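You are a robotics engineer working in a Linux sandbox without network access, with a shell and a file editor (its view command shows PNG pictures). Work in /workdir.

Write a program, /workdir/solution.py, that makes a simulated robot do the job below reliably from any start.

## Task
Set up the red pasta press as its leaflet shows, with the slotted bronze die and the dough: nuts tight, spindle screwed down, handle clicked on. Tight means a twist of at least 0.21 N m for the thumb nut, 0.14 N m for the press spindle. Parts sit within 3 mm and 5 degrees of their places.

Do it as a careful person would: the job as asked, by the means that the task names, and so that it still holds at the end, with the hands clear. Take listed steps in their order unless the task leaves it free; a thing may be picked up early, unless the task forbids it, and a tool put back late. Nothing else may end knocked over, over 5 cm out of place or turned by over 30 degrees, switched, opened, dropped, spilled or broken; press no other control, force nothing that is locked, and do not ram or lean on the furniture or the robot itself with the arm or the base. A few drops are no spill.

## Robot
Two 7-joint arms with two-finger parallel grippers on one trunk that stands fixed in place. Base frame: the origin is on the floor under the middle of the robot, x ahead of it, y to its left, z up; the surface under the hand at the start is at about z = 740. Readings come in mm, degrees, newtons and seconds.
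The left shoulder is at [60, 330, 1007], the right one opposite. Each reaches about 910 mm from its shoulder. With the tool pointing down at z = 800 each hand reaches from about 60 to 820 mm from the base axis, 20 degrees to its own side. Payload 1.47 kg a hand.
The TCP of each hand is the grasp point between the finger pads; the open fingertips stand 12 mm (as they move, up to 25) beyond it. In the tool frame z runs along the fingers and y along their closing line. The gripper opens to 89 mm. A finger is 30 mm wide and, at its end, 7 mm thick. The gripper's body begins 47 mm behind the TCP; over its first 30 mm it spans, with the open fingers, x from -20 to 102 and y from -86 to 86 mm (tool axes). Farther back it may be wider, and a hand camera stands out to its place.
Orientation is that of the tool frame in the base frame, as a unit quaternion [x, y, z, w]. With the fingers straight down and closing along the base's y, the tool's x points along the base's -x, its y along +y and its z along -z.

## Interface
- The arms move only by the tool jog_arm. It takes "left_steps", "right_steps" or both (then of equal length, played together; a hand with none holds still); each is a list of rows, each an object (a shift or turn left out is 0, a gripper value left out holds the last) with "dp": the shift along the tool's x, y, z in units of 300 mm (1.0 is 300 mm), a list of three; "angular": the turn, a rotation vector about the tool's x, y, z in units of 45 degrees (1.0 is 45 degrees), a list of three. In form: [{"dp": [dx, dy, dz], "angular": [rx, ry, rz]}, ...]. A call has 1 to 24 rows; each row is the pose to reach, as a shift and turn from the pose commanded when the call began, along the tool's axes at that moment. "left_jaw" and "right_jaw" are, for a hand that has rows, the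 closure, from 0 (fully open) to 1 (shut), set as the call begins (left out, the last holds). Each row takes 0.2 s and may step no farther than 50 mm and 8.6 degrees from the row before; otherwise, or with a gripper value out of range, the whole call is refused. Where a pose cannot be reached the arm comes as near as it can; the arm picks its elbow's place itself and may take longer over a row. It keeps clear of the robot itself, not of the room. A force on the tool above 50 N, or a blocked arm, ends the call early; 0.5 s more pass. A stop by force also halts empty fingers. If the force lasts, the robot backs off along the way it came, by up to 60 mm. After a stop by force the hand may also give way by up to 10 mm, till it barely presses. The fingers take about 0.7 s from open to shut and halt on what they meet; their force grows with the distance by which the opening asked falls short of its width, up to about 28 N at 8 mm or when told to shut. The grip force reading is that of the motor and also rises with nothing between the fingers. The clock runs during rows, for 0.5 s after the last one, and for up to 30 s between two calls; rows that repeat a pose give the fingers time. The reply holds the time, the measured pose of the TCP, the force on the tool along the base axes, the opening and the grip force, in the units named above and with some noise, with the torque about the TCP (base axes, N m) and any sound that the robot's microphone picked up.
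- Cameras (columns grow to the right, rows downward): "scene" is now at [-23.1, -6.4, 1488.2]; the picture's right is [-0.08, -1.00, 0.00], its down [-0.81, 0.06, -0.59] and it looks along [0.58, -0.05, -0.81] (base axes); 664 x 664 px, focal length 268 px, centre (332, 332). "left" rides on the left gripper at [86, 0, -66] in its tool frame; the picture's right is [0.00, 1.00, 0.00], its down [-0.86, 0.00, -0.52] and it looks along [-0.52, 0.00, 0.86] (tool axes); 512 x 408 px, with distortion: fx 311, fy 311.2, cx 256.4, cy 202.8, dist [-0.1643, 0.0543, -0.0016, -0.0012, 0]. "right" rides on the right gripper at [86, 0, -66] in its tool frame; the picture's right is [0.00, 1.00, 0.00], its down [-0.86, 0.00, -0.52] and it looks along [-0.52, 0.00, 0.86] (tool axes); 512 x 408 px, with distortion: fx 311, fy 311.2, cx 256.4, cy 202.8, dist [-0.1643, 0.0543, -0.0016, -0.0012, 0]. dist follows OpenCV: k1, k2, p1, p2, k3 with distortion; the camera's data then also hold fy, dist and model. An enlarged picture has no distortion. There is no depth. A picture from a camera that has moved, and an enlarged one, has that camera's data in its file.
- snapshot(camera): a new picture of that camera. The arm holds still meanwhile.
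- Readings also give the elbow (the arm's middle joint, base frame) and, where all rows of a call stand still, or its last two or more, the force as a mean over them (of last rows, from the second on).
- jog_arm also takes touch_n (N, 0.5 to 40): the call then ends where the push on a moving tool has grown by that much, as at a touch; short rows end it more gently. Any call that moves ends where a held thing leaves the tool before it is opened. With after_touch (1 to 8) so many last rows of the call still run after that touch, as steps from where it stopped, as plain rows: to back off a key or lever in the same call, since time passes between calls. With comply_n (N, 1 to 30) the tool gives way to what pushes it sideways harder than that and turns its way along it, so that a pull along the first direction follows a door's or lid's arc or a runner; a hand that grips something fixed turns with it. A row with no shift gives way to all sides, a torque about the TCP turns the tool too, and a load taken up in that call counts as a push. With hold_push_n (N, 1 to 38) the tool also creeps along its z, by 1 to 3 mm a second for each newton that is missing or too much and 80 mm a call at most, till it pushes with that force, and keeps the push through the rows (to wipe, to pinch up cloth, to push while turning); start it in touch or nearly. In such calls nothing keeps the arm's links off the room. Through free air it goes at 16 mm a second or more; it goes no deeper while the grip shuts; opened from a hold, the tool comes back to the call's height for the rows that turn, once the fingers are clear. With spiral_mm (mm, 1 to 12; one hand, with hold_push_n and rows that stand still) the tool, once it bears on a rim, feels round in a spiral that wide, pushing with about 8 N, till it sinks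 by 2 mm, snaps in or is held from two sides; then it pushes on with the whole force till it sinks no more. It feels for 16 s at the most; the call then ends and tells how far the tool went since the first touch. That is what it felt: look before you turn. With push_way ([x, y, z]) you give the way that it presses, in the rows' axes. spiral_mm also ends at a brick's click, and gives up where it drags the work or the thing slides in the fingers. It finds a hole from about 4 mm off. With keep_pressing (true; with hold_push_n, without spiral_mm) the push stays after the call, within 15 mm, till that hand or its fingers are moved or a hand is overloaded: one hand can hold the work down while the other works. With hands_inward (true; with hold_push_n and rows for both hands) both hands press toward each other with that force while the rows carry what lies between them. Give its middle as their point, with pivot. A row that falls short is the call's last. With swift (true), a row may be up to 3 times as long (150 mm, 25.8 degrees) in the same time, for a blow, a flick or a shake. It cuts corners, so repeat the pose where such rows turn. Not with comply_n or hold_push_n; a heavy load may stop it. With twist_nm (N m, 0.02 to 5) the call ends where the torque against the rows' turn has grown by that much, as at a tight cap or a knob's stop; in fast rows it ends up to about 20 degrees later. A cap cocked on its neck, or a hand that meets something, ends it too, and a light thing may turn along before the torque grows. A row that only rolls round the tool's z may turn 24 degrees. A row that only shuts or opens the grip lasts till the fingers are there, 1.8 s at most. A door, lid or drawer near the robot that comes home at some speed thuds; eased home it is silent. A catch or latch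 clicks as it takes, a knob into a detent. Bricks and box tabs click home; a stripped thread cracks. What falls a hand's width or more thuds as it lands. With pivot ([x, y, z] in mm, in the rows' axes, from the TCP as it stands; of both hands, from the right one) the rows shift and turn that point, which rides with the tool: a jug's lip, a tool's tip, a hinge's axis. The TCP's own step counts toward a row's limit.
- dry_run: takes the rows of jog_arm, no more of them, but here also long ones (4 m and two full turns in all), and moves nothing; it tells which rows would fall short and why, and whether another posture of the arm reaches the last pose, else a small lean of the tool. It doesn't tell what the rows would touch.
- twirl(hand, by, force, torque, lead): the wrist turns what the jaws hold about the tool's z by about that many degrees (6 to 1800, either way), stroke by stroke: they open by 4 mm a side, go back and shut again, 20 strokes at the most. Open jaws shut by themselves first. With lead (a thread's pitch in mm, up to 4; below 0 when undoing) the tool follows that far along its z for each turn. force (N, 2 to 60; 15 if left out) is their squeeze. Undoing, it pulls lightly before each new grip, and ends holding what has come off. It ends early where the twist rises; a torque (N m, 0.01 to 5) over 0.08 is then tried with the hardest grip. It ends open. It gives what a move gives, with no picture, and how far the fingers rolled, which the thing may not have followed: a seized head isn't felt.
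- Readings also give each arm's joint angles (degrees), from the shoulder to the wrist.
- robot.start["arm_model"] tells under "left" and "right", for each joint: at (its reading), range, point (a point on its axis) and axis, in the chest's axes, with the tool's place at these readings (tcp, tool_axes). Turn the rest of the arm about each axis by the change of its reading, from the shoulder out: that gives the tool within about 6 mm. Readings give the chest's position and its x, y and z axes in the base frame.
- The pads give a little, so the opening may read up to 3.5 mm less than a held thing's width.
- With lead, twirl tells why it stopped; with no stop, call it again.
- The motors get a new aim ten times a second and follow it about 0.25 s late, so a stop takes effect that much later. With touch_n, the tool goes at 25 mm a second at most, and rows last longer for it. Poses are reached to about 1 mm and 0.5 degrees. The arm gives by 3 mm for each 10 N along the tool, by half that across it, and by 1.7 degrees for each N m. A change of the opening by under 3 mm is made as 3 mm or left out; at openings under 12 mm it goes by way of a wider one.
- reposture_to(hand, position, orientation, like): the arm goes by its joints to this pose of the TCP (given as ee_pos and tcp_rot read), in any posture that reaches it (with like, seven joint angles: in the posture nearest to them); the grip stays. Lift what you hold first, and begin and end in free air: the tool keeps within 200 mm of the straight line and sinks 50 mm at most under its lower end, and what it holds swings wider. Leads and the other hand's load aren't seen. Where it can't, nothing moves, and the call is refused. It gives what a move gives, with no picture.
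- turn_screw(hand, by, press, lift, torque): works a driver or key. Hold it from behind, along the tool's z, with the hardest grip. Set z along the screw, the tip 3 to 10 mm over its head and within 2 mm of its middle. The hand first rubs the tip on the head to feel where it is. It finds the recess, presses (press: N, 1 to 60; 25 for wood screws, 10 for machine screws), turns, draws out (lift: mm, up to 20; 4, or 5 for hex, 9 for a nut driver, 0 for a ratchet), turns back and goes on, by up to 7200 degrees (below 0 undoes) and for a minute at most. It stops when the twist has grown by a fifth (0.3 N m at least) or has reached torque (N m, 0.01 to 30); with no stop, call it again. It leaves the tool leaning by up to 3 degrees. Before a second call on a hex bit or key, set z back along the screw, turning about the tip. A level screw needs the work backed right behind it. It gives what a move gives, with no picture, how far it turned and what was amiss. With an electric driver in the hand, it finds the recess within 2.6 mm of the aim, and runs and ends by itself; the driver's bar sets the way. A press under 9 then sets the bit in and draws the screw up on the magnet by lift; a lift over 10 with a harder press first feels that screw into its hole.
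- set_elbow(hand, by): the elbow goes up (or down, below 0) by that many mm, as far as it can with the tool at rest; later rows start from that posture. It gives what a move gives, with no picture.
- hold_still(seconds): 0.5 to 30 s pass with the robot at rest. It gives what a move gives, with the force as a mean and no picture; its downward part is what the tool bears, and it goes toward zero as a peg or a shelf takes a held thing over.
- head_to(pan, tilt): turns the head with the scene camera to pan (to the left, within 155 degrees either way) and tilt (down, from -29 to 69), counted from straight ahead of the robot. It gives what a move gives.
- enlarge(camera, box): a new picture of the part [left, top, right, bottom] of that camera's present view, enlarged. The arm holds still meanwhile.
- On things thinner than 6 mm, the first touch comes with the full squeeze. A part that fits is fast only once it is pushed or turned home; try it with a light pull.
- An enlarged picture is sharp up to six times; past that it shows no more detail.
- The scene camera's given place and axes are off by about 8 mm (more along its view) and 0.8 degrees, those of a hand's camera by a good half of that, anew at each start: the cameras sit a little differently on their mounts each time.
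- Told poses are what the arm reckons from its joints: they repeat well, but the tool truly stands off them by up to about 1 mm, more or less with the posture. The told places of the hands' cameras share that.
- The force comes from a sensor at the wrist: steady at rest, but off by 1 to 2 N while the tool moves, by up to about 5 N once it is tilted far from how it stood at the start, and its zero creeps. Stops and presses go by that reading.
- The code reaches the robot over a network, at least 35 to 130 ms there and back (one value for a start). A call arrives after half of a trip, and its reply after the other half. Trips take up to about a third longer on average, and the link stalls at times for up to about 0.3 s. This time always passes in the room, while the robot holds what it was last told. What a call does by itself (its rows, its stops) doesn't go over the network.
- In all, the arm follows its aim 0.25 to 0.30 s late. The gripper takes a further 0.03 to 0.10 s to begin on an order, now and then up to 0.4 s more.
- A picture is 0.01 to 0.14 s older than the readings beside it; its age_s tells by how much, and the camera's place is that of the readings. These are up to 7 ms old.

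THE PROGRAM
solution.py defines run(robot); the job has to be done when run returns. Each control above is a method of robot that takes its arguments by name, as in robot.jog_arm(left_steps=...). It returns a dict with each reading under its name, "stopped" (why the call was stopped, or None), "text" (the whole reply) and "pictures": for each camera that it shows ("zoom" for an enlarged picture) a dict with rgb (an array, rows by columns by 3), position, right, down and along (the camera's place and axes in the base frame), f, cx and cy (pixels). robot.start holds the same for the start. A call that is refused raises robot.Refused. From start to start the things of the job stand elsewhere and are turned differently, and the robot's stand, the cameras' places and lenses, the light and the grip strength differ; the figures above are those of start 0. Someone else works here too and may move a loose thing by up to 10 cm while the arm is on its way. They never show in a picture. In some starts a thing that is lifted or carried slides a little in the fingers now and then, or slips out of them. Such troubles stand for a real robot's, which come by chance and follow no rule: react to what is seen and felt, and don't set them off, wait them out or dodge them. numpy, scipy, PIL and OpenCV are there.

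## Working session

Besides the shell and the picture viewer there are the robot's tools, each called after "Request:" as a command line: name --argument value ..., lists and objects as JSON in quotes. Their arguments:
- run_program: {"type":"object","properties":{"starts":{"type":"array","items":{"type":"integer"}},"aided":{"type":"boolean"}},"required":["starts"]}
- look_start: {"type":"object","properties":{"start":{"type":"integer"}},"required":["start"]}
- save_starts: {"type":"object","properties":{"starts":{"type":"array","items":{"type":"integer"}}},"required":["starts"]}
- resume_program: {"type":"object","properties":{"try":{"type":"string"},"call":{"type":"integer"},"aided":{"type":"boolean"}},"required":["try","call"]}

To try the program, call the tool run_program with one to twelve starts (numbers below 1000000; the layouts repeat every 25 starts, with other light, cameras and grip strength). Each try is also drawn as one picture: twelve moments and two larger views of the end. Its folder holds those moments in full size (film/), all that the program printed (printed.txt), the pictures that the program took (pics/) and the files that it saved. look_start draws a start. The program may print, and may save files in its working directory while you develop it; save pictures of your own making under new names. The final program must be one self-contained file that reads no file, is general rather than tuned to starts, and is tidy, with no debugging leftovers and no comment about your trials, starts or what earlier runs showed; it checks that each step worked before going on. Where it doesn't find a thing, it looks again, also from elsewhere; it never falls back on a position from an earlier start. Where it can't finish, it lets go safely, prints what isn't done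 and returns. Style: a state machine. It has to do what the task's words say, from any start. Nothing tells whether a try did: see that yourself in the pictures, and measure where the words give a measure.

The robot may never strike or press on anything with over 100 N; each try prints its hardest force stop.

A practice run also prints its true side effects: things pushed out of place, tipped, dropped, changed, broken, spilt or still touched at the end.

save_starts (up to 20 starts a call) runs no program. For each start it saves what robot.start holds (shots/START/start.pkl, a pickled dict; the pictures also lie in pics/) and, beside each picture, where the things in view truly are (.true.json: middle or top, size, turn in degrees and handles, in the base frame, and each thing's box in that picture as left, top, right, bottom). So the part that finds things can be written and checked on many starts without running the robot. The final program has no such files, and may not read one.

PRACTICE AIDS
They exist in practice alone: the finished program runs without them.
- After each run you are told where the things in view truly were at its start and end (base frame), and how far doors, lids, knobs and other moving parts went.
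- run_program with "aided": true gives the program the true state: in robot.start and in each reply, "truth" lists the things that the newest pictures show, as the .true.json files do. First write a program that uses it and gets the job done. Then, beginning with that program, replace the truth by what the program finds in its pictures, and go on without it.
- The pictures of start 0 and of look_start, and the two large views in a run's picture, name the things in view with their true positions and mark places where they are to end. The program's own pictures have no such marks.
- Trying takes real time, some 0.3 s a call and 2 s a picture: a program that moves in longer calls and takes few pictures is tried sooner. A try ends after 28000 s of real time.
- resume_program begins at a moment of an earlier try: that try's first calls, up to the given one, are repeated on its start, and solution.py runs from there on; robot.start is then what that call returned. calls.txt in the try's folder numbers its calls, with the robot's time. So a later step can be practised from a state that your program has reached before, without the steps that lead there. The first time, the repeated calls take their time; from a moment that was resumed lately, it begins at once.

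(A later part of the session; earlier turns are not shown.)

```bash
cd /workdir/dev; cat src/00_head.py src/10_shapes.py; cat build.py; cat t67.py t68.py
```

```text
"""Sets up the pasta press: die, barrel, dough, piston, bridge, two nuts, spindle, handle.

The hand cameras survey the table, and shape models of the parts are fitted to the
pictures. Grips and paths are planned against these models. A state machine takes one
part after the other through find, fetch, seat, fasten and check.
Lengths are in mm, angles in degrees, poses are 4 x 4 matrices in the base frame.
"""
import collections
import copy
import functools
import itertools

import cv2
import numpy as np
from scipy.ndimage import binary_opening, distance_transform_edt, maximum_filter
from scipy.optimize import least_squares
from scipy.spatial.transform import Rotation

TABLE = 740.0
UP = np.array([0.0, 0.0, 1.0])


def log(*a):  # dev
    print(*[np.round(np.asarray(x, float), 2).tolist() if isinstance(x, (np.ndarray, float, np.floating)) else x for x in a], flush=True)  # dev
  # dev
  # dev
class Trouble(Exception):
    """A step did not work as planned."""


# ---------------------------------------------------------------- geometry

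def pose(shift=(0, 0, 0), turn=(0, 0, 0)):
    """The pose with this position and this rotation vector."""
    T = np.eye(4)
    T[:3, :3] = cv2.Rodrigues(np.radians(np.asarray(turn, float)))[0]
    T[:3, 3] = shift
    return T


def spun(yaw):
    return pose(turn=(0, 0, yaw))


def raised(height):
    return pose((0, 0, height))


def about(point, turn):
    """The rotation about a point."""
    return pose(point, turn) @ pose(-np.asarray(point, float))


def inv(T):
    return np.linalg.inv(T)


def moved(T, points):
    return np.asarray(points, float) @ T[:3, :3].T + T[:3, 3]


def turn_of(T):
    return Rotation.from_matrix(T[:3, :3]).as_rotvec(degrees=True)


def norm(v):
    return np.sqrt(np.einsum('...i,...i', v, v))


def unit(v):
    return v / np.maximum(norm(v), 1e-9)[..., None]


def swing(a, b):
    """The smallest rotation vector that takes direction a to direction b."""
    axis = np.cross(a, b)
    return unit(axis) * np.degrees(np.arctan2(norm(axis), np.dot(a, b)))


def heading(v):
    return np.degrees(np.arctan2(v[1], v[0]))


def spread(low, high, step):
    """The middles of equal pieces, none longer than step, between low and high."""
    n = max(1, int(np.ceil((high - low) / step)))
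    return low + (np.arange(n) + 0.5) * (high - low) / n


def circle(radius, step):
    """Points and tangents of a circle round the z axis."""
    a = spread(0, 2 * np.pi, min(step / radius, 0.5))
    c, s, zero = np.cos(a), np.sin(a), 0 * a
    return radius * np.c_[c, s, zero], np.c_[-s, c, zero]


class Solid:
    """A box, or a cylinder round its own z with an optional bore."""

    def __init__(self, place, half, colour=None, is_round=False, bore=0.0):
        self.place, self.half, self.colour = place, np.array(half, float), colour
        self.is_round, self.bore = is_round, bore

    def at(self, T):
        return Solid(T @ self.place, self.half, self.colour, self.is_round, self.bore)

    def edges(self, step):
        """Points and tangents along its rims or corners."""
        lines = []
        if self.is_round:
            for radius, end in itertools.product({self.half[0], self.bore} - {0.0}, (-1, 1)):
                points, tangents = circle(radius, step)
                lines.append((points + UP * end * self.half[2], tangents))
        else:
            for k, a, b in itertools.product(range(3), (-1, 1), (-1, 1)):
                along = spread(-self.half[k], self.half[k], step)
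                axis = np.eye(3)[k]
                corner = np.roll([0, a, b], k) * self.half
                lines.append((corner + np.outer(along, axis), np.tile(axis, (len(along), 1))))
        points, tangents = map(np.vstack, zip(*lines))
        return moved(self.place, points), tangents @ self.place[:3, :3].T

    def flanks(self, eye, step):
        """Points and tangents along the two outlines of a cylinder's wall, seen from eye."""
        eye = moved(inv(self.place), eye)
        radius, distance = self.half[0], norm(eye[:2])
        if not self.is_round or distance < 1.5 * radius:
            return np.zeros((0, 3)), np.zeros((0, 3))
        angles = np.arctan2(eye[1], eye[0]) + np.arccos(radius / distance) * np.array([-1, 1])
        points = [(radius * np.cos(a), radius * np.sin(a), z)
                  for a in angles for z in spread(-self.half[2], self.half[2], step)]
        return moved(self.place, points), np.tile(self.place[:3, 2], (len(points), 1))

    def skin(self, step):
        """Points spread over its faces."""
        h = self.half
        if self.is_round:
            ring = circle(h[0], step)[0]
            faces = [ring + UP * z for z in spread(-h[2], h[2], step)]
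            faces += [circle(r, step)[0] + UP * z
                      for r in spread(self.bore, h[0], step) for z in (-h[2], h[2])]
        else:
            faces = [list(itertools.product(*[(-h[i], h[i]) if i == k else spread(-h[i], h[i], step)
                                              for i in range(3)])) for k in range(3)]
        return moved(self.place, np.vstack(faces))


def box(x, y, z, colour=None):
    """The box over these three spans."""
    spans = np.array([x, y, z], float)
    return Solid(pose(spans.mean(1)), np.ptp(spans, axis=1) / 2, colour)


def rod(radius, z, colour=None, bore=0.0, at=(0, 0)):
    """The upright cylinder over the span z."""
    return Solid(pose((*at, np.mean(z))), (radius, radius, np.ptp(z) / 2), colour, True, bore)


class Solids:
    """Several solids, for distance and sight tests."""

    def __init__(self, solids):
        self.axes = np.array([s.place[:3, :3] for s in solids])
        self.centre = np.array([s.place[:3, 3] for s in solids])[:, None]
        self.half = np.array([s.half for s in solids])[:, None]
        self.is_round = np.array([s.is_round for s in solids])[:, None]
        self.bore = np.array([s.bore for s in solids])[:, None]
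        self.extent = self.half @ np.abs(self.axes).transpose(0, 2, 1)

    def near(self, points, margin):
        """Which of the solids come within margin of the box round the points."""
        return np.all((self.centre + self.extent > points.min(0) - margin)
                      & (self.centre - self.extent < points.max(0) + margin), axis=(1, 2))

    def distances(self, points, enough=15.0):
        """Each point's distance to the nearest solid, counted up to enough; below 0 inside."""
        near = np.flatnonzero(self.near(points, enough))
        k, i = np.nonzero(np.all(np.abs(points - self.centre[near]) < self.extent[near] + enough, axis=-1))
        k = near[k]
        local = np.einsum('ni,nij->nj', points[i] - self.centre[k, 0], self.axes[k])
        over, is_round = np.abs(local) - self.half[k, 0], self.is_round[k, 0]
        over[is_round, 0] = norm(local[is_round, :2]) - self.half[k[is_round], 0, 0]
        over[is_round, 1] = -1e3
        least = np.full(len(points), float(enough))
        np.minimum.at(least, i, norm(np.maximum(over, 0)) + np.minimum(over.max(-1), 0))
        return least

    def clearance(self, points, enough=15.0):
        return self.distances(points, enough).min()

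    def hide(self, points, eye, depth=1.0):
        """Which points have more than depth of solid between them and the eye."""
        k = self.near(np.vstack([points, eye]), 0)
        start = np.moveaxis((points - self.centre[k]) @ self.axes[k], -1, 0).copy()
        way = np.moveaxis(unit(eye - points) @ self.axes[k] + 1e-9, -1, 0).copy()
        half = np.moveaxis(self.half[k], -1, 0)
        enter, leave = -start / way - np.abs(half / way), -start / way + np.abs(half / way)
        a, b, c = (u[0] * v[0] + u[1] * v[1] for u, v in ((way, way), (way, start), (start, start)))

        def chord(radius):
            root = np.sqrt(np.maximum(b * b - a * (c - radius ** 2), 0))
            return (-b - root) / a, (-b + root) / a

        wall, bore = chord(half[0] - 0.15), chord(self.bore[k] + 0.15)
        first = np.where(self.is_round[k], np.maximum(wall[0], enter[2]), enter.max(0))
        last = np.where(self.is_round[k], np.minimum(wall[1], leave[2]), leave.min(0))
        first, last = np.maximum(first, 0), np.minimum(last, norm(eye - points))
        hollow = np.maximum(np.minimum(last, bore[1]) - np.maximum(first, bore[0]), 0)
        return np.any(last - first - hollow > depth, axis=0)


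# ---------------------------------------------------------------- the things and the hand

class Shape:
    """A rigid thing that stands on z = 0, as it does in the press.

    rims: the circles (radius, z) that pictures show; all edges of its solids unless given.
    folds: its symmetry round z, 0 for a turned part.
    rests: the tilts in which it can rest, the usual one first.
    propped: further tilts, in which it is found with one end on something low or balanced on a rim.
    teeters: tilts from which it falls into the next lower rest.
    Tilts are about x if it has folds, else about y.
    """

    def __init__(self, solids, rims=None, holes=(), folds=0, rests=(0,), propped=(), teeters=(), step=3.0):
        self.solids, self.folds, self.step = solids, folds, step
        self.rests, self.propped, self.teeters = rests, propped, teeters
        lines = [s.edges(step) for s in solids] if rims is None else []
        for x, y, z, radius in [(0, 0, z, radius) for radius, z in rims or ()] + list(holes):
            points, tangents = circle(radius, min(step, radius / 3))
            lines.append((points + (x, y, z), tangents))
        self.points, self.tangents = map(np.vstack, zip(*lines))
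        skins = [s.skin(2 * step) for s in solids]
        self.skin = np.vstack(skins)
        self.colours = np.concatenate([[s.colour] * len(p) for s, p in zip(solids, skins)])
        self.hull = np.vstack([s.edges(7.0)[0] for s in solids] + [s.skin(11.0) for s in solids])
        self.middle = UP * self.hull[:, 2].max() / 2
        self.radius = norm(self.hull - self.middle).max()

    def at(self, T):
        return [s.at(T) for s in self.solids]

    def lines(self, T, eye):
        """Points and tangents of its edges and outlines at pose T, for a view from eye."""
        flanks = [s.flanks(moved(inv(T), eye), self.step) for s in self.solids]
        points, tangents = map(np.vstack, zip((self.points, self.tangents), *flanks))
        return moved(T, points), tangents @ T[:3, :3].T

    def resting(self, tilt, slope=0):
        """Its pose at this tilt on the plane z = 0, with its middle over the origin. slope lifts one end."""
        T = pose(turn=(0, slope, 0)) @ pose(turn=(tilt, 0, 0) if self.folds else (0, tilt, 0)) @ pose(-self.middle)
        return raised(-moved(T, self.hull)[:, 2].min()) @ T

    def leanings(self):
        """A spread of the poses in which it may lean on something."""
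        if self.folds:
            return [self.resting(tilt, slope) for tilt in range(0, 181, 30) for slope in (0, 14, -14)]
        return [self.resting(tilt) for tilt in range(20, 180, 20)]

    def rivals(self, T):
        """The other ways to rest at about this place that look much the same from above."""
        place = pose((*moved(T, self.middle)[:2], moved(T, self.hull)[:, 2].min()))
        yaw, stands = heading(T[:, 0 if self.folds else 2]), abs(T[2, 2]) > 0.95
        poses = [place @ spun(yaw + turn) @ self.resting(tilt) for tilt in self.rests + self.propped
                 for turn in ((0,) if stands else (0, 180)) if stands == (tilt % 180 == 0)]
        return [other for other in poses if other[:3, 2] @ T[:3, 2] < 0.995]

    def alike(self, T):
        """The poses that can't be told from T."""
        if self.folds:
            return [T @ spun(yaw) for yaw in np.arange(0, 360, 360 / self.folds)]
        level = T @ spun(heading(T[2, :2])) if abs(T[2, 2]) < 0.95 else T
        return [level @ spun(yaw) for yaw in range(0, 360, 10)]


class Lump(Shape):
    """A cylinder with rounded ends, which shows nothing but its outline."""

    def __init__(self, radius, height, rounding, colour):
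        self.rounding = rounding
        super().__init__([rod(radius, (rounding, height - rounding), colour),
                          rod(radius - 0.8 * rounding, (0, height), colour)], rests=(0, 90), teeters=(20,))

    def lines(self, T, eye):
        body, eye = self.solids[0], moved(inv(T), eye)
        ring, along = circle(body.half[0] - self.rounding, self.step)
        lines = [body.flanks(eye, self.step)]
        for end in (-1, 1):
            core = ring + self.middle + UP * end * body.half[2]
            outward = unit(np.cross(along, core - eye))
            outward *= np.sign(outward[:, 2:]) * end
            shown = np.sum(outward * ring, axis=1) > 0
            lines.append(((core + self.rounding * outward)[shown], along[shown]))
        points, tangents = map(np.vstack, zip(*lines))
        return moved(T, points), tangents @ T[:3, :3].T


POST = 55.0
PRESS = Shape(
    [box((-79, 79), (-48.5, 48.5), (0, 11.5), 'red'), box((-68, 68), (-36, 36), (62, 74), 'red'),
     rod(33, (74, 79), 'red', 27)]
    + [rod(r, z, c, at=(x, 0)) for x in (-POST, POST)
       for r, z, c in ((11, (11.5, 62), 'red'), (6.5, (74, 175.3), None), (4, (175.3, 200.3), 'steel'))]
    + [rod(5, (11.5, 15.5), 'steel', at=(x, y)) for x in (-68, 68) for y in (-38, 38)],
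    holes=[(0, 0, 74, 17)], folds=2, step=4.0)
BLOCK = Shape([box((-50, 50), (-95, 95), (0, 26), 'pine')], holes=[(0, 0, 26, 7)], folds=2, step=5.0)
SPARE_DIE = Shape([rod(25, (0, 18), 'white')])
DIE = Shape([rod(25, (0, 18), 'bronze')], [(25, 1), (25, 16.7), (23.9, 18)], rests=(0, 90), teeters=(25,))
BARREL = Shape([rod(28.8, (0, 16), 'steel', 25), rod(24.4, (16, 75), 'steel', 20.7)],
               [(28.8, 0), (28.8, 16), (24.4, 75), (20.7, 73.5)], rests=(0, 94.3, 180), teeters=(20,))
DOUGH = Lump(19.2, 50.0, 4.0, 'yellow')
PISTON = Shape([rod(20.4, (0, 10), 'black'), rod(9.9, (10, 28), 'steel')],
               [(20.4, 0.5), (20.4, 10), (9.2, 27.7)], rests=(0, 123, 180), propped=(90,), teeters=(25, 40), step=2.0)
BRIDGE = Shape([box((-70, 70), (-14, 14), (0, 14), 'red')],
               holes=[(-POST, 0, 14, 4.7), (POST, 0, 14, 4.7), (0, 0, 14, 6.5)], folds=2, rests=(0, 90), teeters=(50,))
NUT = Shape([rod(13.8, (4, 15), 'bronze', 4.15), rod(9, (0, 4), 'bronze', 4.15)],
            [(13.8, 4), (13.8, 15), (4.15, 15), (9, 0), (9, 4), (5, 0)], rests=(0, 90, 180), teeters=(25, 98), step=2.0)
SPINDLE = Shape([rod(6, (0, 50.5), 'steel'), rod(14, (50.5, 64.2), 'steel'), rod(6, (64.2, 76), 'steel')],
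                [(5.5, 0.5), (14, 50.5), (14, 64.2), (4.8, 76)], rests=(81,), propped=(94,), step=2.0)
BAR = pose((0, 0, 20.3), (0, 90, 0))
HANDLE = Shape([rod(12.8, (0, 29.4), 'steel'), rod(8.8, (-49, 49), 'brown').at(BAR), rod(7, (-52, 52), 'brown').at(BAR)],
               folds=2, rests=(0, 90, 180), teeters=(22, 105), step=2.5)


OPEN = 88.9
CAMERA = np.array([86.0, 0.0, -66.0])


def fingertip(width):
    """How far the fingertips stand beyond the TCP at this opening."""
    return np.sqrt(55.0 ** 2 - (width / 2 - 9) ** 2) - 30.0


def finger_solids(width):
    """Both fingers with their links, in the tool frame."""
    tip = pose((0, width / 2, fingertip(width)))
    link = tip @ pose((0, 8, -45), (44, 0, 0))
    finger = [box((-15, 15), (0, 7), (-42, 0)).at(tip), box((-10, 10), (7, 14), (-42, -10)).at(tip),
              box((-14, 14), (-9, 9), (-28, 3)).at(link), box((-7, 7), (-12, 12), (-50, -28)).at(link)]
    return finger + [s.at(spun(180)) for s in finger]


class FingerOutline:
    """The edges that the wide open fingers show to their own camera, in the tool frame."""

    SEGMENTS = [((14, 7.8, -2), (14, 7.8, -11)), ((14, 3, -1.45), (14, 6.5, -1.45)), ((11, 0, -2), (-11, 0, -2)),
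                ((-13.5, -0.5, -5), (-13.5, -0.5, -34)), ((9, 12.6, -14), (9, 12.6, -34))]
    step, middle = 1.5, np.zeros(3)

    def at(self, T):
        return []

    def lines(self, T, eye):
        ends = np.add(self.SEGMENTS, (0, OPEN / 2, fingertip(OPEN)))
        points, tangents = zip(*[(a + share * (b - a), unit(b - a)) for a, b in np.vstack([ends, ends * (1, -1, 1)])
                                 for share in spread(0, 1, self.step / norm(b - a))])
        return moved(T, points), tangents @ T[:3, :3].T


PALM = [box((-25, 25), (-50, 50), (-80, -47)), box((-32, 32), (-56, 56), (-115, -80)),
        box((-38, 38), (-48, 48), (-150, -115)), box((-58, -32), (-17, 17), (-120, -79)),
        box((-66, 13), (-14, 14), (-14, 14)).at(pose((91, 0, -84), (0, -32, 0)))]


@functools.lru_cache(maxsize=None)
def hand_points(width):
    """Points over the hand's skin at this opening, in the tool frame."""
    fine = [s.edges(7.0)[0] for s in finger_solids(width)] + [s.skin(11.0) for s in finger_solids(width)]
    coarse = [s.edges(11.0)[0] for s in PALM] + [s.skin(16.0) for s in PALM]
    return np.vstack(fine + coarse)


def pad_points(width):
    """For each pad, points that lie well within its edges and a little in front of it, in the tool frame."""
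    return [[(x, side * (width / 2 - 2), fingertip(width) - z) for x in range(-11, 12, 2) for z in range(4, 40, 2)]
            for side in (1, -1)]


Grip = collections.namedtuple('Grip', 'tool width cost')
PITCHES = (0, 8, 15, 25, 35, 45, 55, 70, 85, 100, 125, 140, 180)


def grips(shape, spots):
    """The ways to hold a shape, as tool poses in its frame, the plainest first.

    spots: (pose with y along the closing line, width, depths of the fingertips past it, cost).
    Where room is short, the pads may also hold a spot off their middle.
    """
    found, body = [], Solids(shape.solids)
    for spot, width, depths, cost in spots:
        for pitch, depth in itertools.product({p * s for p in PITCHES for s in (1, -1)} - {-180}, depths):
            for aside in (0, -7, 7) if depth > 0 and not spot[0, 3] else (0,):
                tool = spot @ pose(turn=(0, 180 + pitch, 0)) @ pose((aside, 0, depth - fingertip(width)))
                bears = all(body.clearance(moved(tool, pad)) < 0 for pad in pad_points(width))
                if bears and body.clearance(moved(tool, hand_points(width + 1))) > 0:
                    found.append(Grip(tool, width, cost + (depths[0] - depth) / 4 + abs(aside) / 2))
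    return sorted(found, key=lambda grip: grip.cost + grip.tool[2, 2])


def pushes(height):
    """Tool poses in which the shut fingertips bear on the axis at this height."""
    return [Grip(pose((0, 0, height), (0, 180 + pitch, 0)) @ pose((-14 * np.sign(pitch), 0, -fingertip(0))), 0, 0)
            for pitch in (0, -8, 8, -15, 15, -25, 25, -35, 35)]


import glob,sys
s=''.join(open(f).read() for f in sorted(glob.glob('/workdir/dev/src/*.py')))
if 'final' in sys.argv: s=''.join(l for l in s.splitlines(True) if not l.rstrip().endswith('# dev'))
for a in sys.argv[1:]:
    if a.endswith('.py'): s+='\n\n'+open(a).read()
open('/workdir/solution.py','w').write(s); print(len(s.splitlines()),'lines')
from t14 import *
J=load(111); J.done=8
print(J.table.fixed[1].place, J.table.things['handle'],J.table.things['press'][:3,3])
S=source(J.table,'handle'); why=collections.Counter(); best=[]
for g in grips_for('handle'):
    for arm in J.arms:
        for P in S.poses:
            tool=P@g.tool
            if lean_of(tool)>60: continue
            if not(arm.reaches(tool) and arm.reaches(raised(20)@tool)): why['reach']+=1; continue
            wide=hand_points(g.width+7); shut=hand_points(g.width)
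            c=[round(float(arm.clearance(tool,wide,Solids(o),15)),1) for o in ([J.table.fixed[0]],[J.table.fixed[1]],J.table.solids('handle'))]
            way=[(arm.within_reach(tool @ raised(-back)), wide) for back in (10, 25, BACK)]+[(arm.within_reach(raised(up) @ tool), shut) for up in (12, 30, 60)]
            r=[round(float(arm.clearance(X,p,S.obstacles,10)),1) for X,p in way]
            d=S.obstacles.distances(moved(tool,wide)); 
            best.append((min(c+r),arm.side,g.width,round(lean_of(tool)),arm.coords(tool).round(),c,r,wide[d.argmin()].round(),moved(tool,wide)[d.argmin()].round()))
print(why)
for b in sorted(best,key=lambda b:-b[0])[:14]: print(*b)
from t66 import *
import io,contextlib
def state(run,k):
    C,vs=first_survey(run); T=Table()
    with contextlib.redirect_stdout(io.StringIO()):
        T.learn(list(C.values()),vs); T.take_stock(vs,['press']); T.refine(list(C.values()),vs)
    from t12 import Fake
    J=Job(Fake); J.table=T; J.done=k
    for st in STEPS[:k]: T.things[st.name]=J.goal(st,st.home,T.things['press'])
    return J,C
if __name__=='__main__':
  ims=[]
  for run,t,p in CASES:
    J,C=state(run,8); _,vs=survey_after(run,t)
    for v in vs: v.camera=C['left' if vs.index(v)<7 else 'right']
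    t0=time.time(); J.table.take_stock(vs,['press']+[s.name for s in STEPS[:8]]); print(run,time.time()-t0)
    H=J.table.things['handle']; p=np.array(p,float)
    ims+=[overlay(v,[(HANDLE,H)],3,1.1,J.table.solids('handle'),crop=(p,130)) for v in sorted([v for v in vs if v.shows(p[None])[0]],key=lambda v:norm(v.eye-p))[:4]]
    pickle.dump((J.table.things,[(x.place,x.half) for x in J.table.fixed],J.table.clutter),open(f'/workdir/dev/stock{run[9:]}.pkl','wb'))
    t0=time.time()
    try: J.choose()
    except Trouble as e: print(e)
    print(time.time()-t0,len(grips_for('handle')))
  sheet(ims,4)
```

```bash
cd /workdir/dev; cat src/60_job.py
```

```text
# ---------------------------------------------------------------- the job

# A part is centred on its guide, x aside. Heights of its foot over the table: where it meets
# the press (entry), below which it is safely in (inside), where the hand leaves it (set), and
# where it sits in the end (home). A thread has a lead, and the twist at which it is tight.
Step = collections.namedtuple('Step', 'name guide x entry inside set home spots lead twist', defaults=(0, 0))
# Grips of another width than a part's first only serve to get it out of a tight place or the right way up.
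BARREL_SPOTS = [(raised(50), 49, (14, 6), 0), (raised(8), 58, (8,), 4)]
PISTON_SPOTS = [(raised(22), 20, (4, 2, 0, -2), 0), (raised(5), 41, (3, 1), 3)]
NUT_SPOTS = [(raised(8), 28, (5.5, 3.5, 1.5, -0.5), 0), (raised(6), 28, (2.5, 1), 4),
             (pose((0, 0, 7.5), (90, 0, 0)), 15, (5, 1), 5)]
BRIDGE_SPOTS = (
    [(pose((x, 0, 7)), 28, (5, 3, 1, -1), (x / 22) ** 2) for x in (0, -20, 20, -40, 40, -58, 58)]
    + [(pose((x, 0, 7), (90, 0, 0)), 14, (-4,), 3 + abs(x) / 20) for x in (0, -30, 30)])
SPINDLE_SPOTS = (
    [(raised(57), 28, (10, 7, 5, 3, 1.5), 0), (raised(28), 12, (5, 3), 3)]
    + [(pose((x, 0, z), (side, 0, 0)), width, depths, 3 + abs(x) / 8) for x in (0, -8, 8) for side in (90, -90)
       for z, width, depths in ((38, 76, (4, 1, -1.5)), (57, 14, (-7,)))]
    + [(pose((0, 0, 57), (skew, 0, 0)), 32, (7, 3), 4 + abs(skew) / 10) for skew in (15, -15, 28, -28)])
HANDLE_SPOTS = (
    [(raised(12), 26, (8, 5, 2), 0)]
    + [(pose((0, 0, 3), (0, 0, yaw)), 26, (2.5,), 4) for yaw in range(30, 180, 30)]
    + [(pose((x, 0, 20.3), (roll, 0, 0)), 18, (3,), x / 8) for x in (32, 44) for roll in range(0, 360, 12)])
STEPS = [
    Step('die', 'press', 0, 79, 76.5, 74, 74, [(raised(12), 50, (5, 3, 1), 0)]),
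    Step('barrel', 'die', 0, 92, 85, 82, 82, BARREL_SPOTS),
    Step('dough', 'barrel', 0, 157, 147, 128, 92, [(raised(40), 39, (8, 4, 0), 0)]),
    Step('piston', 'barrel', 0, 157, 144, 142, 142, PISTON_SPOTS),
    Step('bridge', 'press', 0, 201, 178, 175, 175, BRIDGE_SPOTS),
    Step('first nut', 'press', POST, 201, 200, 197, 189, NUT_SPOTS, 1.25, 0.21),
    Step('second nut', 'press', -POST, 201, 200, 197, 189, NUT_SPOTS, 1.25, 0.21),
    Step('spindle', 'bridge', 0, 189, 189, 186, 170.5, SPINDLE_SPOTS, 4.0, 0.14),
    Step('handle', 'spindle', 0, 246, 241, 237, 235, HANDLE_SPOTS),
]
DOUGH_SQUEEZE = 33.5
# Camera places, yaws and leans of the left hand's survey and wider search; the right hand mirrors them.
SURVEY = [((400, 80, 1160), 10, 0), ((540, 30, 1160), 90, -10), ((450, 190, 1140), 170, -31),
          ((690, 190, 1145), 170, -31), ((690, 10, 1145), 150, -31), ((500, 0, 1140), 170, -25),
          ((600, 300, 1130), 270, 0)]
SEARCH = [((x, y, 1140), 170, lean) for y in (200, 440, 660) for x, lean in ((470, 0), (500, -31), (700, -31))]
# Where to aim next when a part lands on a rim: along and across the camera's line of sight.
AIMS = [(0, 0), (1.2, 0), (-1.2, 0), (0, 1.2), (0, -1.2), (2.4, 0), (-2.4, 0),
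        (1.5, 1.5), (-1.5, -1.5), (1.5, -1.5), (-1.5, 1.5)]
# How far a part may be off in the fingers: along the tool's axes, and about its x and y.
AS_GRIPPED = (2, 1.5, 0, 0.3, 1)
SLID = (2, 1.5, 2, 0.3, 3)
SEEN = 0.08
MOST_TROUBLES, MOST_FETCHES = 8, 14


@functools.lru_cache(maxsize=None)
def grips_for(name):
    return grips(SHAPES[name], next(step.spots for step in STEPS if step.name == name))


class Job:
    """The state machine. Each state is a method that returns the next state."""

    def __init__(self, robot):
        self.faults = (Trouble, robot.Refused)
        self.arms = [Arm(robot, 'left'), Arm(robot, 'right')]
        self.table = Table()
        self.done, self.fastened = 0, False
        self.name, self.arm = STEPS[0].name, self.arms[0]
        self.grip = self.transfer = self.then = None
        self.troubles = self.fetches = self.surveys = 0

    def run(self):
        state = self.survey
        while state:
            log(max(a.reply['t'] for a in self.arms), state.__name__, self.name)  # dev
            try:
                state = state()
            except self.faults as trouble:
                print(f'{self.name}: {trouble}')
                self.troubles += 1
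                state = self.recover if self.troubles < MOST_TROUBLES else self.give_up

    @property
    def step(self):
        return STEPS[self.done]

    @property
    def shape(self):
        return SHAPES[self.name]

    @property
    def is_loose(self):
        """Whether the part still has to be screwed tight or clicked on."""
        return not self.fastened and (self.step.lead or self.shape is HANDLE)

    def choices(self, name):
        """The grips for a part. After repeated troubles, others than the plainest get their turn."""
        dice = np.random.default_rng(self.fetches)
        return [grip._replace(cost=grip.cost + 2 * max(0, self.troubles - 1) * dice.random())
                for grip in grips_for(name)]

    def firm_choices(self):
        """The grips that are fit for setting the present part in."""
        return [grip for grip in self.choices(self.step.name) if grip.width == self.step.spots[0][1]]

    def goal(self, step, height, guide=None):
        """The pose of a part in the press, with its foot at this height."""
        things = self.table.things
        guide = things[step.guide] if guide is None else guide
        yaw = heading((guide if step.guide == 'press' else things['press'])[:, 0])
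        return pose((*guide[:2, 3], TABLE + height), (0, 0, yaw)) @ pose((step.x, 0, 0))

    def press_station(self):
        step = self.step
        return Station(self.table, step.name, self.shape.alike(self.goal(step, step.set)),
                       step.entry + 12 - step.set, turn=90 if step.lead else 0)

    def sits(self, part, highest):
        """Whether this pose of the present part is upright in its place, its foot no higher than that."""
        step = self.step
        offsets = [(inv(self.goal(step, 0)) @ T) for T in self.shape.alike(part)]
        offset = max(offsets, key=lambda T: T[0, 0])
        return (norm(moved(offset, self.shape.middle)[:2]) < 4 and step.home - 2.5 < offset[2, 3] < highest + 2.5
                and tilt_of(offset) < (5 if self.shape in (DIE, BRIDGE) else 12)
                and (not self.shape.folds or abs(heading(offset[:, 0])) < 4.5))

    def held_pose(self):
        return self.arm.tcp @ inv(self.grip.tool)

    def travel(self, arm, goal, opening=None):
        """Takes a hand, with what it holds, to a goal clear of everything. The fingers open only there."""
        laden = self.grip is not None and arm is self.arm
        widen = opening is not None and opening > arm.width + 1
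        points = hand_points(round(arm.width if opening is None or widen else opening))
        if laden:
            points = np.vstack([points, moved(inv(self.grip.tool), self.shape.hull)])
        rows = plan_route(arm, arm.within_reach(goal), points, self.table.obstacles(*[self.name] * laden), laden)
        if laden: log('   carry', len(rows), max(T[2, 3] for T in rows) - goal[2, 3])  # dev
        arm.play(rows[1:], None if widen else opening)
        if widen:
            arm.set_jaws(opening)

    def park(self, arm):
        goal = tool_pose((400, 540 * arm.sign, 1130, 0, 0, 180))
        if gap(arm.tcp, goal)[0] > 20:
            self.travel(arm, goal)
        if arm.is_twisted():
            log('   untwist', arm.side, arm.joints)  # dev
            arm.untwist()

    def use(self, arm):
        """Makes this the working arm, with the other one out of the way."""
        self.park(self.arms[arm is self.arms[0]])
        self.arm = arm
        if arm.is_twisted():
            self.park(arm)

    def photograph(self, stands):
        """Both hands' views from these stands, a little shifted each time."""
        views, shift = [], 25 * np.array([np.sin(self.surveys * 2.4), np.sin(self.surveys * 1.3), self.done > 6])
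        self.surveys += 1
        for arm in self.arms:
            self.use(arm)
            for place, yaw, pitch in stands:
                T = spun(yaw * arm.sign) @ pose(turn=(0, -pitch, 0)) @ DOWN
                self.travel(arm, pose(np.multiply(place, (1, arm.sign, 1)) + shift - moved(T, CAMERA)) @ T, OPEN)
                views.append(arm.look())
        return views

    def close_views(self, *things):
        """A wide and an enlarged view of these (shape, pose) pairs from where the hand is."""
        wide = self.arm.look()
        return [wide, self.arm.look_closer(wide, np.vstack([moved(T, shape.hull) for shape, T in things]))]

    def grasp(self, hold, grip):
        """Comes down over the part from BACK above it and shuts the fingers. Gives the grip that it got."""
        arm, tool = self.arm, hold.part @ grip.tool
        arm.straight(arm.within_reach(tool @ raised(-BACK + 8)), 8.0)
        free = arm.force, arm.torque
        if arm.straight(tool, 4.0, touch_n=4):
            if gap(arm.tcp, tool)[0] > 3.5:
                x, y, z = arm.contact(*free)
                log('   bump', x, y, z, gap(arm.tcp, tool)[0], arm.force - free[0], arm.torque - free[1], arm.tcp[:3, 3])  # dev
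                self.table.bumps.append(rod(25, (TABLE - 10, z), at=(x, y)))
                self.let_go(hold.opening)
                raise Trouble('the fingers met something on the way in')
            arm.straight(raised(1.5) @ arm.tcp)
        grip = grip._replace(tool=inv(hold.part) @ arm.tcp)
        arm.set_jaws(DOUGH_SQUEEZE if self.shape is DOUGH else 0)
        log('   grasp', gap(arm.tcp, tool)[0], 'w', arm.width, arm.reply[arm.side + '_finger_force'], arm.force)  # dev
        if not self.holds(grip):
            self.let_go(hold.opening)
            raise Trouble('the fingers did not shut on it')
        return grip

    def holds(self, grip):
        return (self.arm.grips_something or self.shape is DOUGH) and -7 < self.arm.width - grip.width < 3

    def let_go(self, opening):
        """Opens the fingers and draws them back; the part stays where it is."""
        self.grip = None
        self.arm.set_jaws(opening)
        self.arm.straight(self.arm.within_reach(self.arm.tcp @ raised(-BACK)), 8.0)

    def measure_grip(self, views):
        """Finds how the part sits in the fingers, where it may have slid. Tells whether it was made out."""
        shape, tool, others = self.shape, self.arm.tcp, self.table.solids(self.name)
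        believed, rolls = self.held_pose(), (0, -5, 5) if shape is HANDLE else (0,)

        def tried(T, doubt, reach):
            T = fit(views, shape, T, (*doubt, 0.3 + max(rolls) / 2), others, tool, reach)
            return edge_score(views[1:], shape, T, others), T

        there = self.holds(self.grip)
        if shape is DOUGH and not self.arm.grips_something:  # It yields, so the fingers may not feel it.
            there = match(views[1:], shape, tried(believed, (3, 3, 3, 1, 4), 5.0)[1]) > LIKELY
        if not there:
            self.grip = None
            raise Trouble('it has slipped out of the fingers')
        if shape is DOUGH:  # Squeezed, it no longer has its exact shape.
            return True
        first, part = best_of(tried(believed @ spun(roll), AS_GRIPPED, 2.5) for roll in rolls)
        score = first
        for tilt, slide, roll in itertools.product((0, -10, 10, -22, 22), (0, 6, 12), rolls):
            start = raised(-slide) @ about(moved(tool, (0, 0, 15)), tool[:3, 1] * tilt) @ believed @ spun(roll)
            other_score, other = tried(start, SLID, 4.0)
            if other_score > max(score, 1.25 * first) + abs(tilt) / 1000:
                score, part = other_score, other
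        log('   in hand', first, score, (moved(part, shape.middle) - moved(believed, shape.middle)) @ tool[:3, :3], turn_of(part @ inv(believed)) @ tool[:3, :3], 'w', self.arm.width, self.arm.force)  # dev
        if score > SEEN:
            self.grip = self.grip._replace(tool=inv(part) @ tool)
        return score > SEEN

    def lower(self, tool):
        """Lowers the part to this tool pose, against some friction once it has entered. Tells whether it is in."""
        step, arm = self.step, self.arm
        free, near = arm.force, raised(step.entry + 3 - step.set) @ tool
        beyond = 0 if self.shape in (DOUGH, PISTON) else 8 if step.lead else 3

        def foot():
            return self.held_pose()[2, 3] - TABLE

        def load():
            return (arm.force - free)[2]

        arm.settle_on(raised(9) @ near)
        if not arm.straight(near, 3.0, touch_n=3):
            arm.settle_on(near)
            arm.straight(raised(-beyond) @ tool, 2.0, touch_n=3)
        log('   touch', foot() - step.set, arm.force - free)  # dev
        for _ in range(0 if self.shape is DOUGH or foot() > step.entry - 1.2 else 16):
            if foot() < step.set + 0.8 or load() > (4 if step.lead else 14):
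                break
            arm.straight(raised(-min(foot() - step.set + 0.5, 2.5)) @ arm.aim)
            log('   press', foot() - step.set, arm.force - free)  # dev
        if not step.lead:
            return foot() < step.inside
        self.stroke(self.held_pose(), self.grip, 90)
        turned_in = foot()
        for _ in range(10):  # A thread that has caught resists a light pull.
            if load() < -7 or foot() > turned_in + 3:
                break
            arm.straight(raised(2.5) @ arm.aim)
            log('   pull', foot() - step.set, arm.force - free)  # dev
        return load() < -7

    def in_press(self, views, others):
        """The pose of the present part if the views show it in its place or stuck on its way there, else None."""
        step, shape = self.step, self.shape
        flips = [about(shape.middle, (tilt, 0, 0)) for tilt in {0} | {180} & set(shape.rests)]
        tries = [fit(views, shape, self.goal(step, height) @ flip, LEANING, others, reach=reach)
                 for height in np.arange(step.home, step.entry + 4, 4) for flip in flips for reach in (4.0, 11.0)]
        score, part = best_of((match(views, shape, T, others), T) for T in tries)
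        log('  in press', score, part[:3, 3] - self.goal(step, step.home)[:3, 3], part[:3, 2])  # dev
        return part if score > (LIKELY / 2 if shape is DOUGH else SURE) else None

    def accept(self, part):
        """Takes the present step as done, with its part at this pose, and gives the next state."""
        self.table.things[self.step.name] = part
        self.done, self.fastened = self.done + 1, False
        self.troubles = self.fetches = 0
        for memory in [self.table.bumps] + [arm.balks for arm in self.arms]:
            memory.clear()
        return self.choose if self.done < len(STEPS) else self.finish

    def way_aside(self, name, limit=60.0):
        """The easiest way to bring a part to a roomier spot, or None."""
        if norm(self.table.free_spot(name)[:2] - self.table.things[name][:2, 3]) < 50:
            return None
        here = source(self.table, name)
< truncated lines 287-324 >
... self.fasten if self.is_loose else self.accept(part)

    def search(self):
        """Looks again, also farther out, for the parts that are missing or were barely made out."""
        table = self.table
        missing = [step.name for step in STEPS[self.done:] if table.scores[step.name] < PLAIN]
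        if missing:
            views = self.photograph(SEARCH + SURVEY)
            atlas = Atlas(views, table.solids(*missing), (220, -760), (860, 760))
            for name in missing:
                table.find(name, atlas)
        if self.step.name not in table.things:
            raise Trouble('it is not to be seen')
        return self.make_room

    def make_room(self):
        """Lays a part aside early if it will be hard to get at in its turn, or else what hems it in."""
        table = future = self.table
        loose = [step for step in STEPS[self.done:] if step.name in table.things]
        names = [step.name for step in loose]
        for step in loose:
            later = plan_transfer(self.arms, grips_for(step.name), [source(future, step.name)])
            if not later or later.cost > 8:
                near = {name: gap(table.things[name], table.things[step.name])[0] for name in names}
                for name in [step.name] if later else sorted((n for n in names if near[n] < 130), key=near.get):
                    aside = self.way_aside(name, later.cost - 3 if later else 60.0)
                    if aside:
                        return self.start(name, aside, self.put_down)
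            future = future.with_things(**{step.name: self.goal(step, step.home, table.things['press'])})
        return self.choose

    def choose(self):
        """Plans how to bring the next part to the press, by way of a free spot if that is easier.

        A part that has fallen over may first have to be turned up in stages, or be brought into the open.
        """
        self.name = name = self.step.name
        table, shape = self.table, self.shape
        if name not in table.things:
            return self.search
        choices, here = self.choices(name), source(table, name)
        # Where it can go from a station: the end, the grips for it, the cost of what is then left, the next state.
        ends = [(self.press_station(), self.firm_choices(), 0, self.seat)]
        ends += [(stop, choices, 8 + tilt / 10 + drop, self.put_down)
                 for tilt in sorted(shape.rests + shape.teeters) if tilt < here.tilt - 30
                 for drop in (0, 6) for stop in stopovers(table, name, [tilt], drop)]

        def way_on(station, limit):
            way = None
            for end, grips_there, left, then in ends:
                if then == self.seat or end.tilt < station.tilt - 30:
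                    transfer = plan_transfer(self.arms, grips_there, [station, end], limit - left)
                    if transfer:
                        way, limit = (transfer, then), transfer.cost + left
            return way, limit

        best, limit = way_on(here, 63.0)
        limit -= 3
        for stop in stopovers(table, name, [tilt for tilt in shape.rests if tilt < here.tilt + 35]):
            onward, cost = way_on(stop, limit)
            first = onward and plan_transfer(self.arms, choices, [here, stop], limit - cost)
            if first:
                best, limit = (first, self.put_down), first.cost + cost
        if not best:
            raise Trouble('no hand can get at it')
        return self.start(name, *best)

    def fetch(self):
        """Goes over the part, makes sure that it is still there, grips and lifts it."""
        name, shape, (_, arm, grip, pick, _) = self.name, self.shape, self.transfer
        self.fetches, self.fastened = self.fetches + 1, False
        if self.fetches > MOST_FETCHES:
            return self.give_up
        self.use(arm)
        self.travel(arm, pick.part @ grip.tool @ raised(-BACK), pick.opening)
        views, others = self.close_views((shape, pick.part)), self.table.solids(name)
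        part = fit(views, shape, pick.part, RESTING, others, reach=6.0)
        score = edge_score(views[1:], shape, part, others)
        log('   look', score, part[:3, 3] - pick.part[:3, 3], turn_of(part @ inv(pick.part)))  # dev
        for rival in shape.rivals(pick.part):
            rival = fit(views, shape, rival, RESTING, others, reach=6.0)
            explained, by_rival = (edge_sum(views[1:], shape, T, others)[0] for T in (part, rival))
            log('   rival', edge_score(views[1:], shape, rival, others), by_rival / max(explained, 1e-3), tilt_of(rival))  # dev
            if by_rival > 1.12 * explained and edge_score(views[1:], shape, rival, others) > 1.5 * SEEN:
                self.table.things[name] = rival
                return self.make_room
        if score < SEEN:
            raise Trouble('it is not where it was')
        self.table.things[name] = part
        self.grip = self.grasp(pick._replace(part=part), grip)
        arm.straight(raised(20) @ arm.tcp, 6.0)
        return self.then

    def put_down(self):
        """Lays the part on the free spot, to take it again later, with another grip or hand."""
        arm, place = self.arm, self.transfer.place
        self.travel(arm, raised(25) @ place.part @ self.grip.tool)
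        self.measure_grip(self.close_views((self.shape, self.held_pose())))
        tool = place.part @ self.grip.tool
        room = arm.clearance(tool, hand_points(round(place.opening)), self.table.obstacles(self.name))
        if room < 0 or not arm.reaches(tool):
            tool = raised(-25) @ arm.tcp
        arm.settle_on(raised(20) @ tool)
        arm.straight(raised(-6) @ tool, 2.0, touch_n=3)
        self.table.things[self.name] = place.part
        self.let_go(place.opening)
        steady = moved(place.part, self.shape.hull)[:, 2].min() < TABLE + 1
        return self.make_room if steady and abs(tilt_of(place.part) - self.shape.rests[0]) < 1 else self.survey

    def seat(self):
        """Lines the part up over its place and lowers it until it is in."""
        step, arm, place = self.step, self.arm, self.transfer.place
        above = raised(step.entry + 12 - step.set)
        self.travel(arm, above @ place.part @ self.grip.tool)
        for aim in AIMS:
            believed = self.held_pose()
            views = self.close_views((self.shape, believed), (self.shape, place.part))
            if not self.measure_grip(views):
                raise Trouble('it is not in the fingers as it should be')
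            if np.any(np.array(gap(believed, self.held_pose())) > (4, 5)):
                return self.rethink
            others = self.table.solids(step.name, step.guide) + self.shape.at(self.held_pose())
            guide = fit(views, SHAPES[step.guide], self.table.things[step.guide], (1, 1, 0, 0, 0, 0), others)
            across = arm.tcp[:3, 1]
            shift = (self.goal(step, step.set, guide) - place.part)[:3, 3]
            shift += aim[0] * np.cross(across, UP) + aim[1] * across
            tool = pose(shift) @ place.part @ self.grip.tool
            log('   seat', aim, guide[:2, 3] - self.table.things[step.guide][:2, 3])  # dev
            if self.lower(tool):
                self.table.things[step.name] = pose(shift) @ place.part
                self.let_go(place.opening)
                return self.fasten
            arm.straight(raised(8) @ arm.aim, 4.0)
            arm.straight(above @ tool)
        raise Trouble('it does not go in')

    def rethink(self):
        """The part has shifted in the fingers: plans how to seat it as it is held now."""
        place = self.press_station().best(self.arm, self.grip)
        self.fetches += 1
        if place.part is None or self.fetches > MOST_FETCHES:
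            raise Trouble('it has shifted in the fingers')
        self.transfer = self.transfer._replace(place=place)
        return self.seat

    def fasten(self):
        if self.is_loose:
            return self.screw if self.step.lead else self.click
        return self.check

    def screw(self):
        """Turns the part down its thread, stroke by stroke, and tightens it once it is snug."""
        step, table = self.step, self.table
        first, turned = table.things[step.name][:3, 3], 0.0

        def part_pose():
            return pose((*first[:2], max(TABLE + step.home, first[2] - step.lead * turned / 360)))

        station = Station(table, step.name, self.shape.alike(pose((*first[:2], TABLE + step.home))),
                          step.set - step.home, turn=300)
        way = plan_transfer(self.arms, self.firm_choices(), [station])
        if not way:
            raise Trouble('no hand can turn it')
        _, arm, grip, hold, _ = way
        start, angle = spun(heading(hold.part[:, 0])), stroke_room(arm, hold.part, grip)
        log('   screw', arm.side, hold.cost, float(grip.cost), angle, arm.coords(hold.part @ grip.tool).round())  # dev
        self.use(arm)
        self.travel(arm, part_pose() @ start @ grip.tool @ raised(-BACK), hold.opening)
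        free, snug = arm.twist(part_pose()), False
        self.grasp(hold._replace(part=part_pose() @ start), grip)
        while turned < 360 * ((step.set - step.home) / step.lead + 3):
            if snug:
                by, self.fastened = self.tighten(part_pose() @ start, grip, free)
                snug = False
            else:
                by, snug = self.stroke(part_pose() @ start, grip, angle)
                snug = snug or arm.twist(part_pose()) - free > 0.7 * step.twist
            turned += by
            table.things[step.name] = part_pose()
            if self.fastened:
                self.let_go(hold.opening)
                return self.check
            arm.set_jaws(hold.opening)
            arm.play([part_pose() @ start @ spun(-a) @ grip.tool for a in np.linspace(by, 0, int(by / 7) + 2)])
            arm.settle_on(part_pose() @ start @ grip.tool)
            free = arm.twist(part_pose())
            arm.set_jaws(0)
            if not self.holds(grip):
                raise Trouble('it is gone from its thread')
        raise Trouble('it does not get tight')

    def stroke(self, part, grip, most):
        """One clockwise stroke that begins slowly. Gives the angle turned, and whether the twist ended it."""
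        arm, step, before = self.arm, self.step, self.arm.coords(self.arm.tcp)[5]
        angles = np.r_[2, 4, 6, 8, 11, 15, np.arange(20, min(most, stroke_room(arm, part, grip)) + 1, 7)]
        sink = np.minimum(step.lead * angles / 360, part[2, 3] - TABLE - step.home)
        f0, t0 = arm.force, arm.torque  # dev
        snug = arm.play([raised(-s) @ part @ spun(-a) @ grip.tool for a, s in zip(angles, sink)],
                        twist_nm=step.twist + 0.08)
        log('   stroke', before - arm.coords(arm.tcp)[5], snug, part[2, 3] - TABLE, f0, t0, '->', arm.force, arm.torque, arm.heard)  # dev
        return before - arm.coords(arm.tcp)[5], snug

    def tighten(self, part, grip, free):
        """Turns on in small steps until the twist at rest is ample. Gives the angle, and whether it is tight."""
        angle = twist = 0.0
        seen = []  # dev
        while angle < 40 and twist < self.step.twist + 0.06:
            angle += 1.5 if twist > 0.05 else 3
            self.arm.play([part @ spun(-angle) @ grip.tool])
            twist = max(twist, self.arm.twist(part) - free)
            seen.append(self.arm.twist(part) - free)  # dev
        log('   tighten', angle, free, np.array(seen), self.arm.heard)  # dev
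        return angle, twist > self.step.twist

    def click(self):
        """Presses the handle down with the shut fingers until it snaps on."""
        top = self.table.things['handle']
        station = Station(self.table, 'handle', [top @ spun(yaw) for yaw in range(0, 360, 15)], rise=12.0)
        way = plan_transfer(self.arms, pushes(30), [station])
        if not way:
            raise Trouble('no hand can press on it')
        arm, tool = way.arm, way.pick.part @ way.grip.tool
        self.use(arm)
        self.travel(arm, raised(25) @ tool)
        arm.set_jaws(0)
        arm.settle_on(raised(10) @ tool)
        free, arm.heard = arm.force, ''
        arm.straight(raised(-8) @ tool, 1.5, touch_n=3)
        touch, pushed = arm.tcp, 0.0
        while 'snap' not in arm.heard and (arm.force - free)[2] < 44 and gap(arm.tcp, touch)[0] < 7 and pushed < 70:
            arm.straight(raised(-2) @ arm.aim)
            pushed += 2
            log('   push', arm.tcp[2, 3] - tool[2, 3], arm.force - free, arm.heard)  # dev
        arm.straight(raised(pushed + 10) @ arm.aim, 5.0)
        if 'snap' not in arm.heard:
            raise Trouble('it does not click on')
        self.fastened = True
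        return self.check

    def check(self):
        """Looks whether the part sits where it belongs."""
        step, arm, shape = self.step, self.arm, self.shape
        home, others = self.goal(step, step.home), self.table.solids(step.name)
        views = self.close_views((shape, home))
        if shape is DOUGH:  # In the barrel's shade it shows only a part of its colour.
            score, part = 2 * colour_score(views[1:], shape, home, others), home
        else:
            yaws = (0, -4, 4) if shape is HANDLE else (0,)
            tries = [fit(views, shape, home @ spun(yaw), (2, 2, 0, 0, 0, 2), others) for yaw in yaws]
            score, part = best_of((edge_score(views[1:], shape, T, others), T) for T in tries)
        log('   check', score, part[:3, 3] - home[:3, 3], turn_of(part @ inv(home))[2])  # dev
        if score < SEEN or not self.sits(part, step.home):
            raise Trouble('it does not seem to sit right')
        return self.accept(part)

    def recover(self):
        """Lays down what is still in the hand, then starts from a new look at the table."""
        arm = self.arm
        arm.play([arm.tcp])
        if self.grip and self.holds(self.grip):
            self.transfer = self.way_down()
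            if self.transfer:
                return self.put_down
            self.travel(arm, tool_pose((*self.table.free_spot(self.name)[:2], TABLE + 170, 0, 0, 180)))
            arm.straight(raised(TABLE - arm.tcp[2, 3]) @ arm.tcp, 5.0, touch_n=3)
        if arm.grips_something or self.shape is DOUGH and arm.width < DOUGH_SQUEEZE + 3:
            arm.set_jaws(min(arm.width + 12, OPEN))
        self.grip = None
        return self.survey

    def give_up(self):
        """Lays down what is in the hand, takes the hands away and tells what is left to do."""
        try:
            if self.recover() == self.put_down:
                self.put_down()
            for arm in self.arms:
                self.park(arm)
        except self.faults as trouble:
            print(f'The hands stay where they are: {trouble}')
        print('Not done:', ', '.join(step.name for step in STEPS[self.done:]))

    def finish(self):
        for arm in self.arms:
            self.park(arm)
        print('The press is set up.')


def run(robot):
    Job(robot).run()
```

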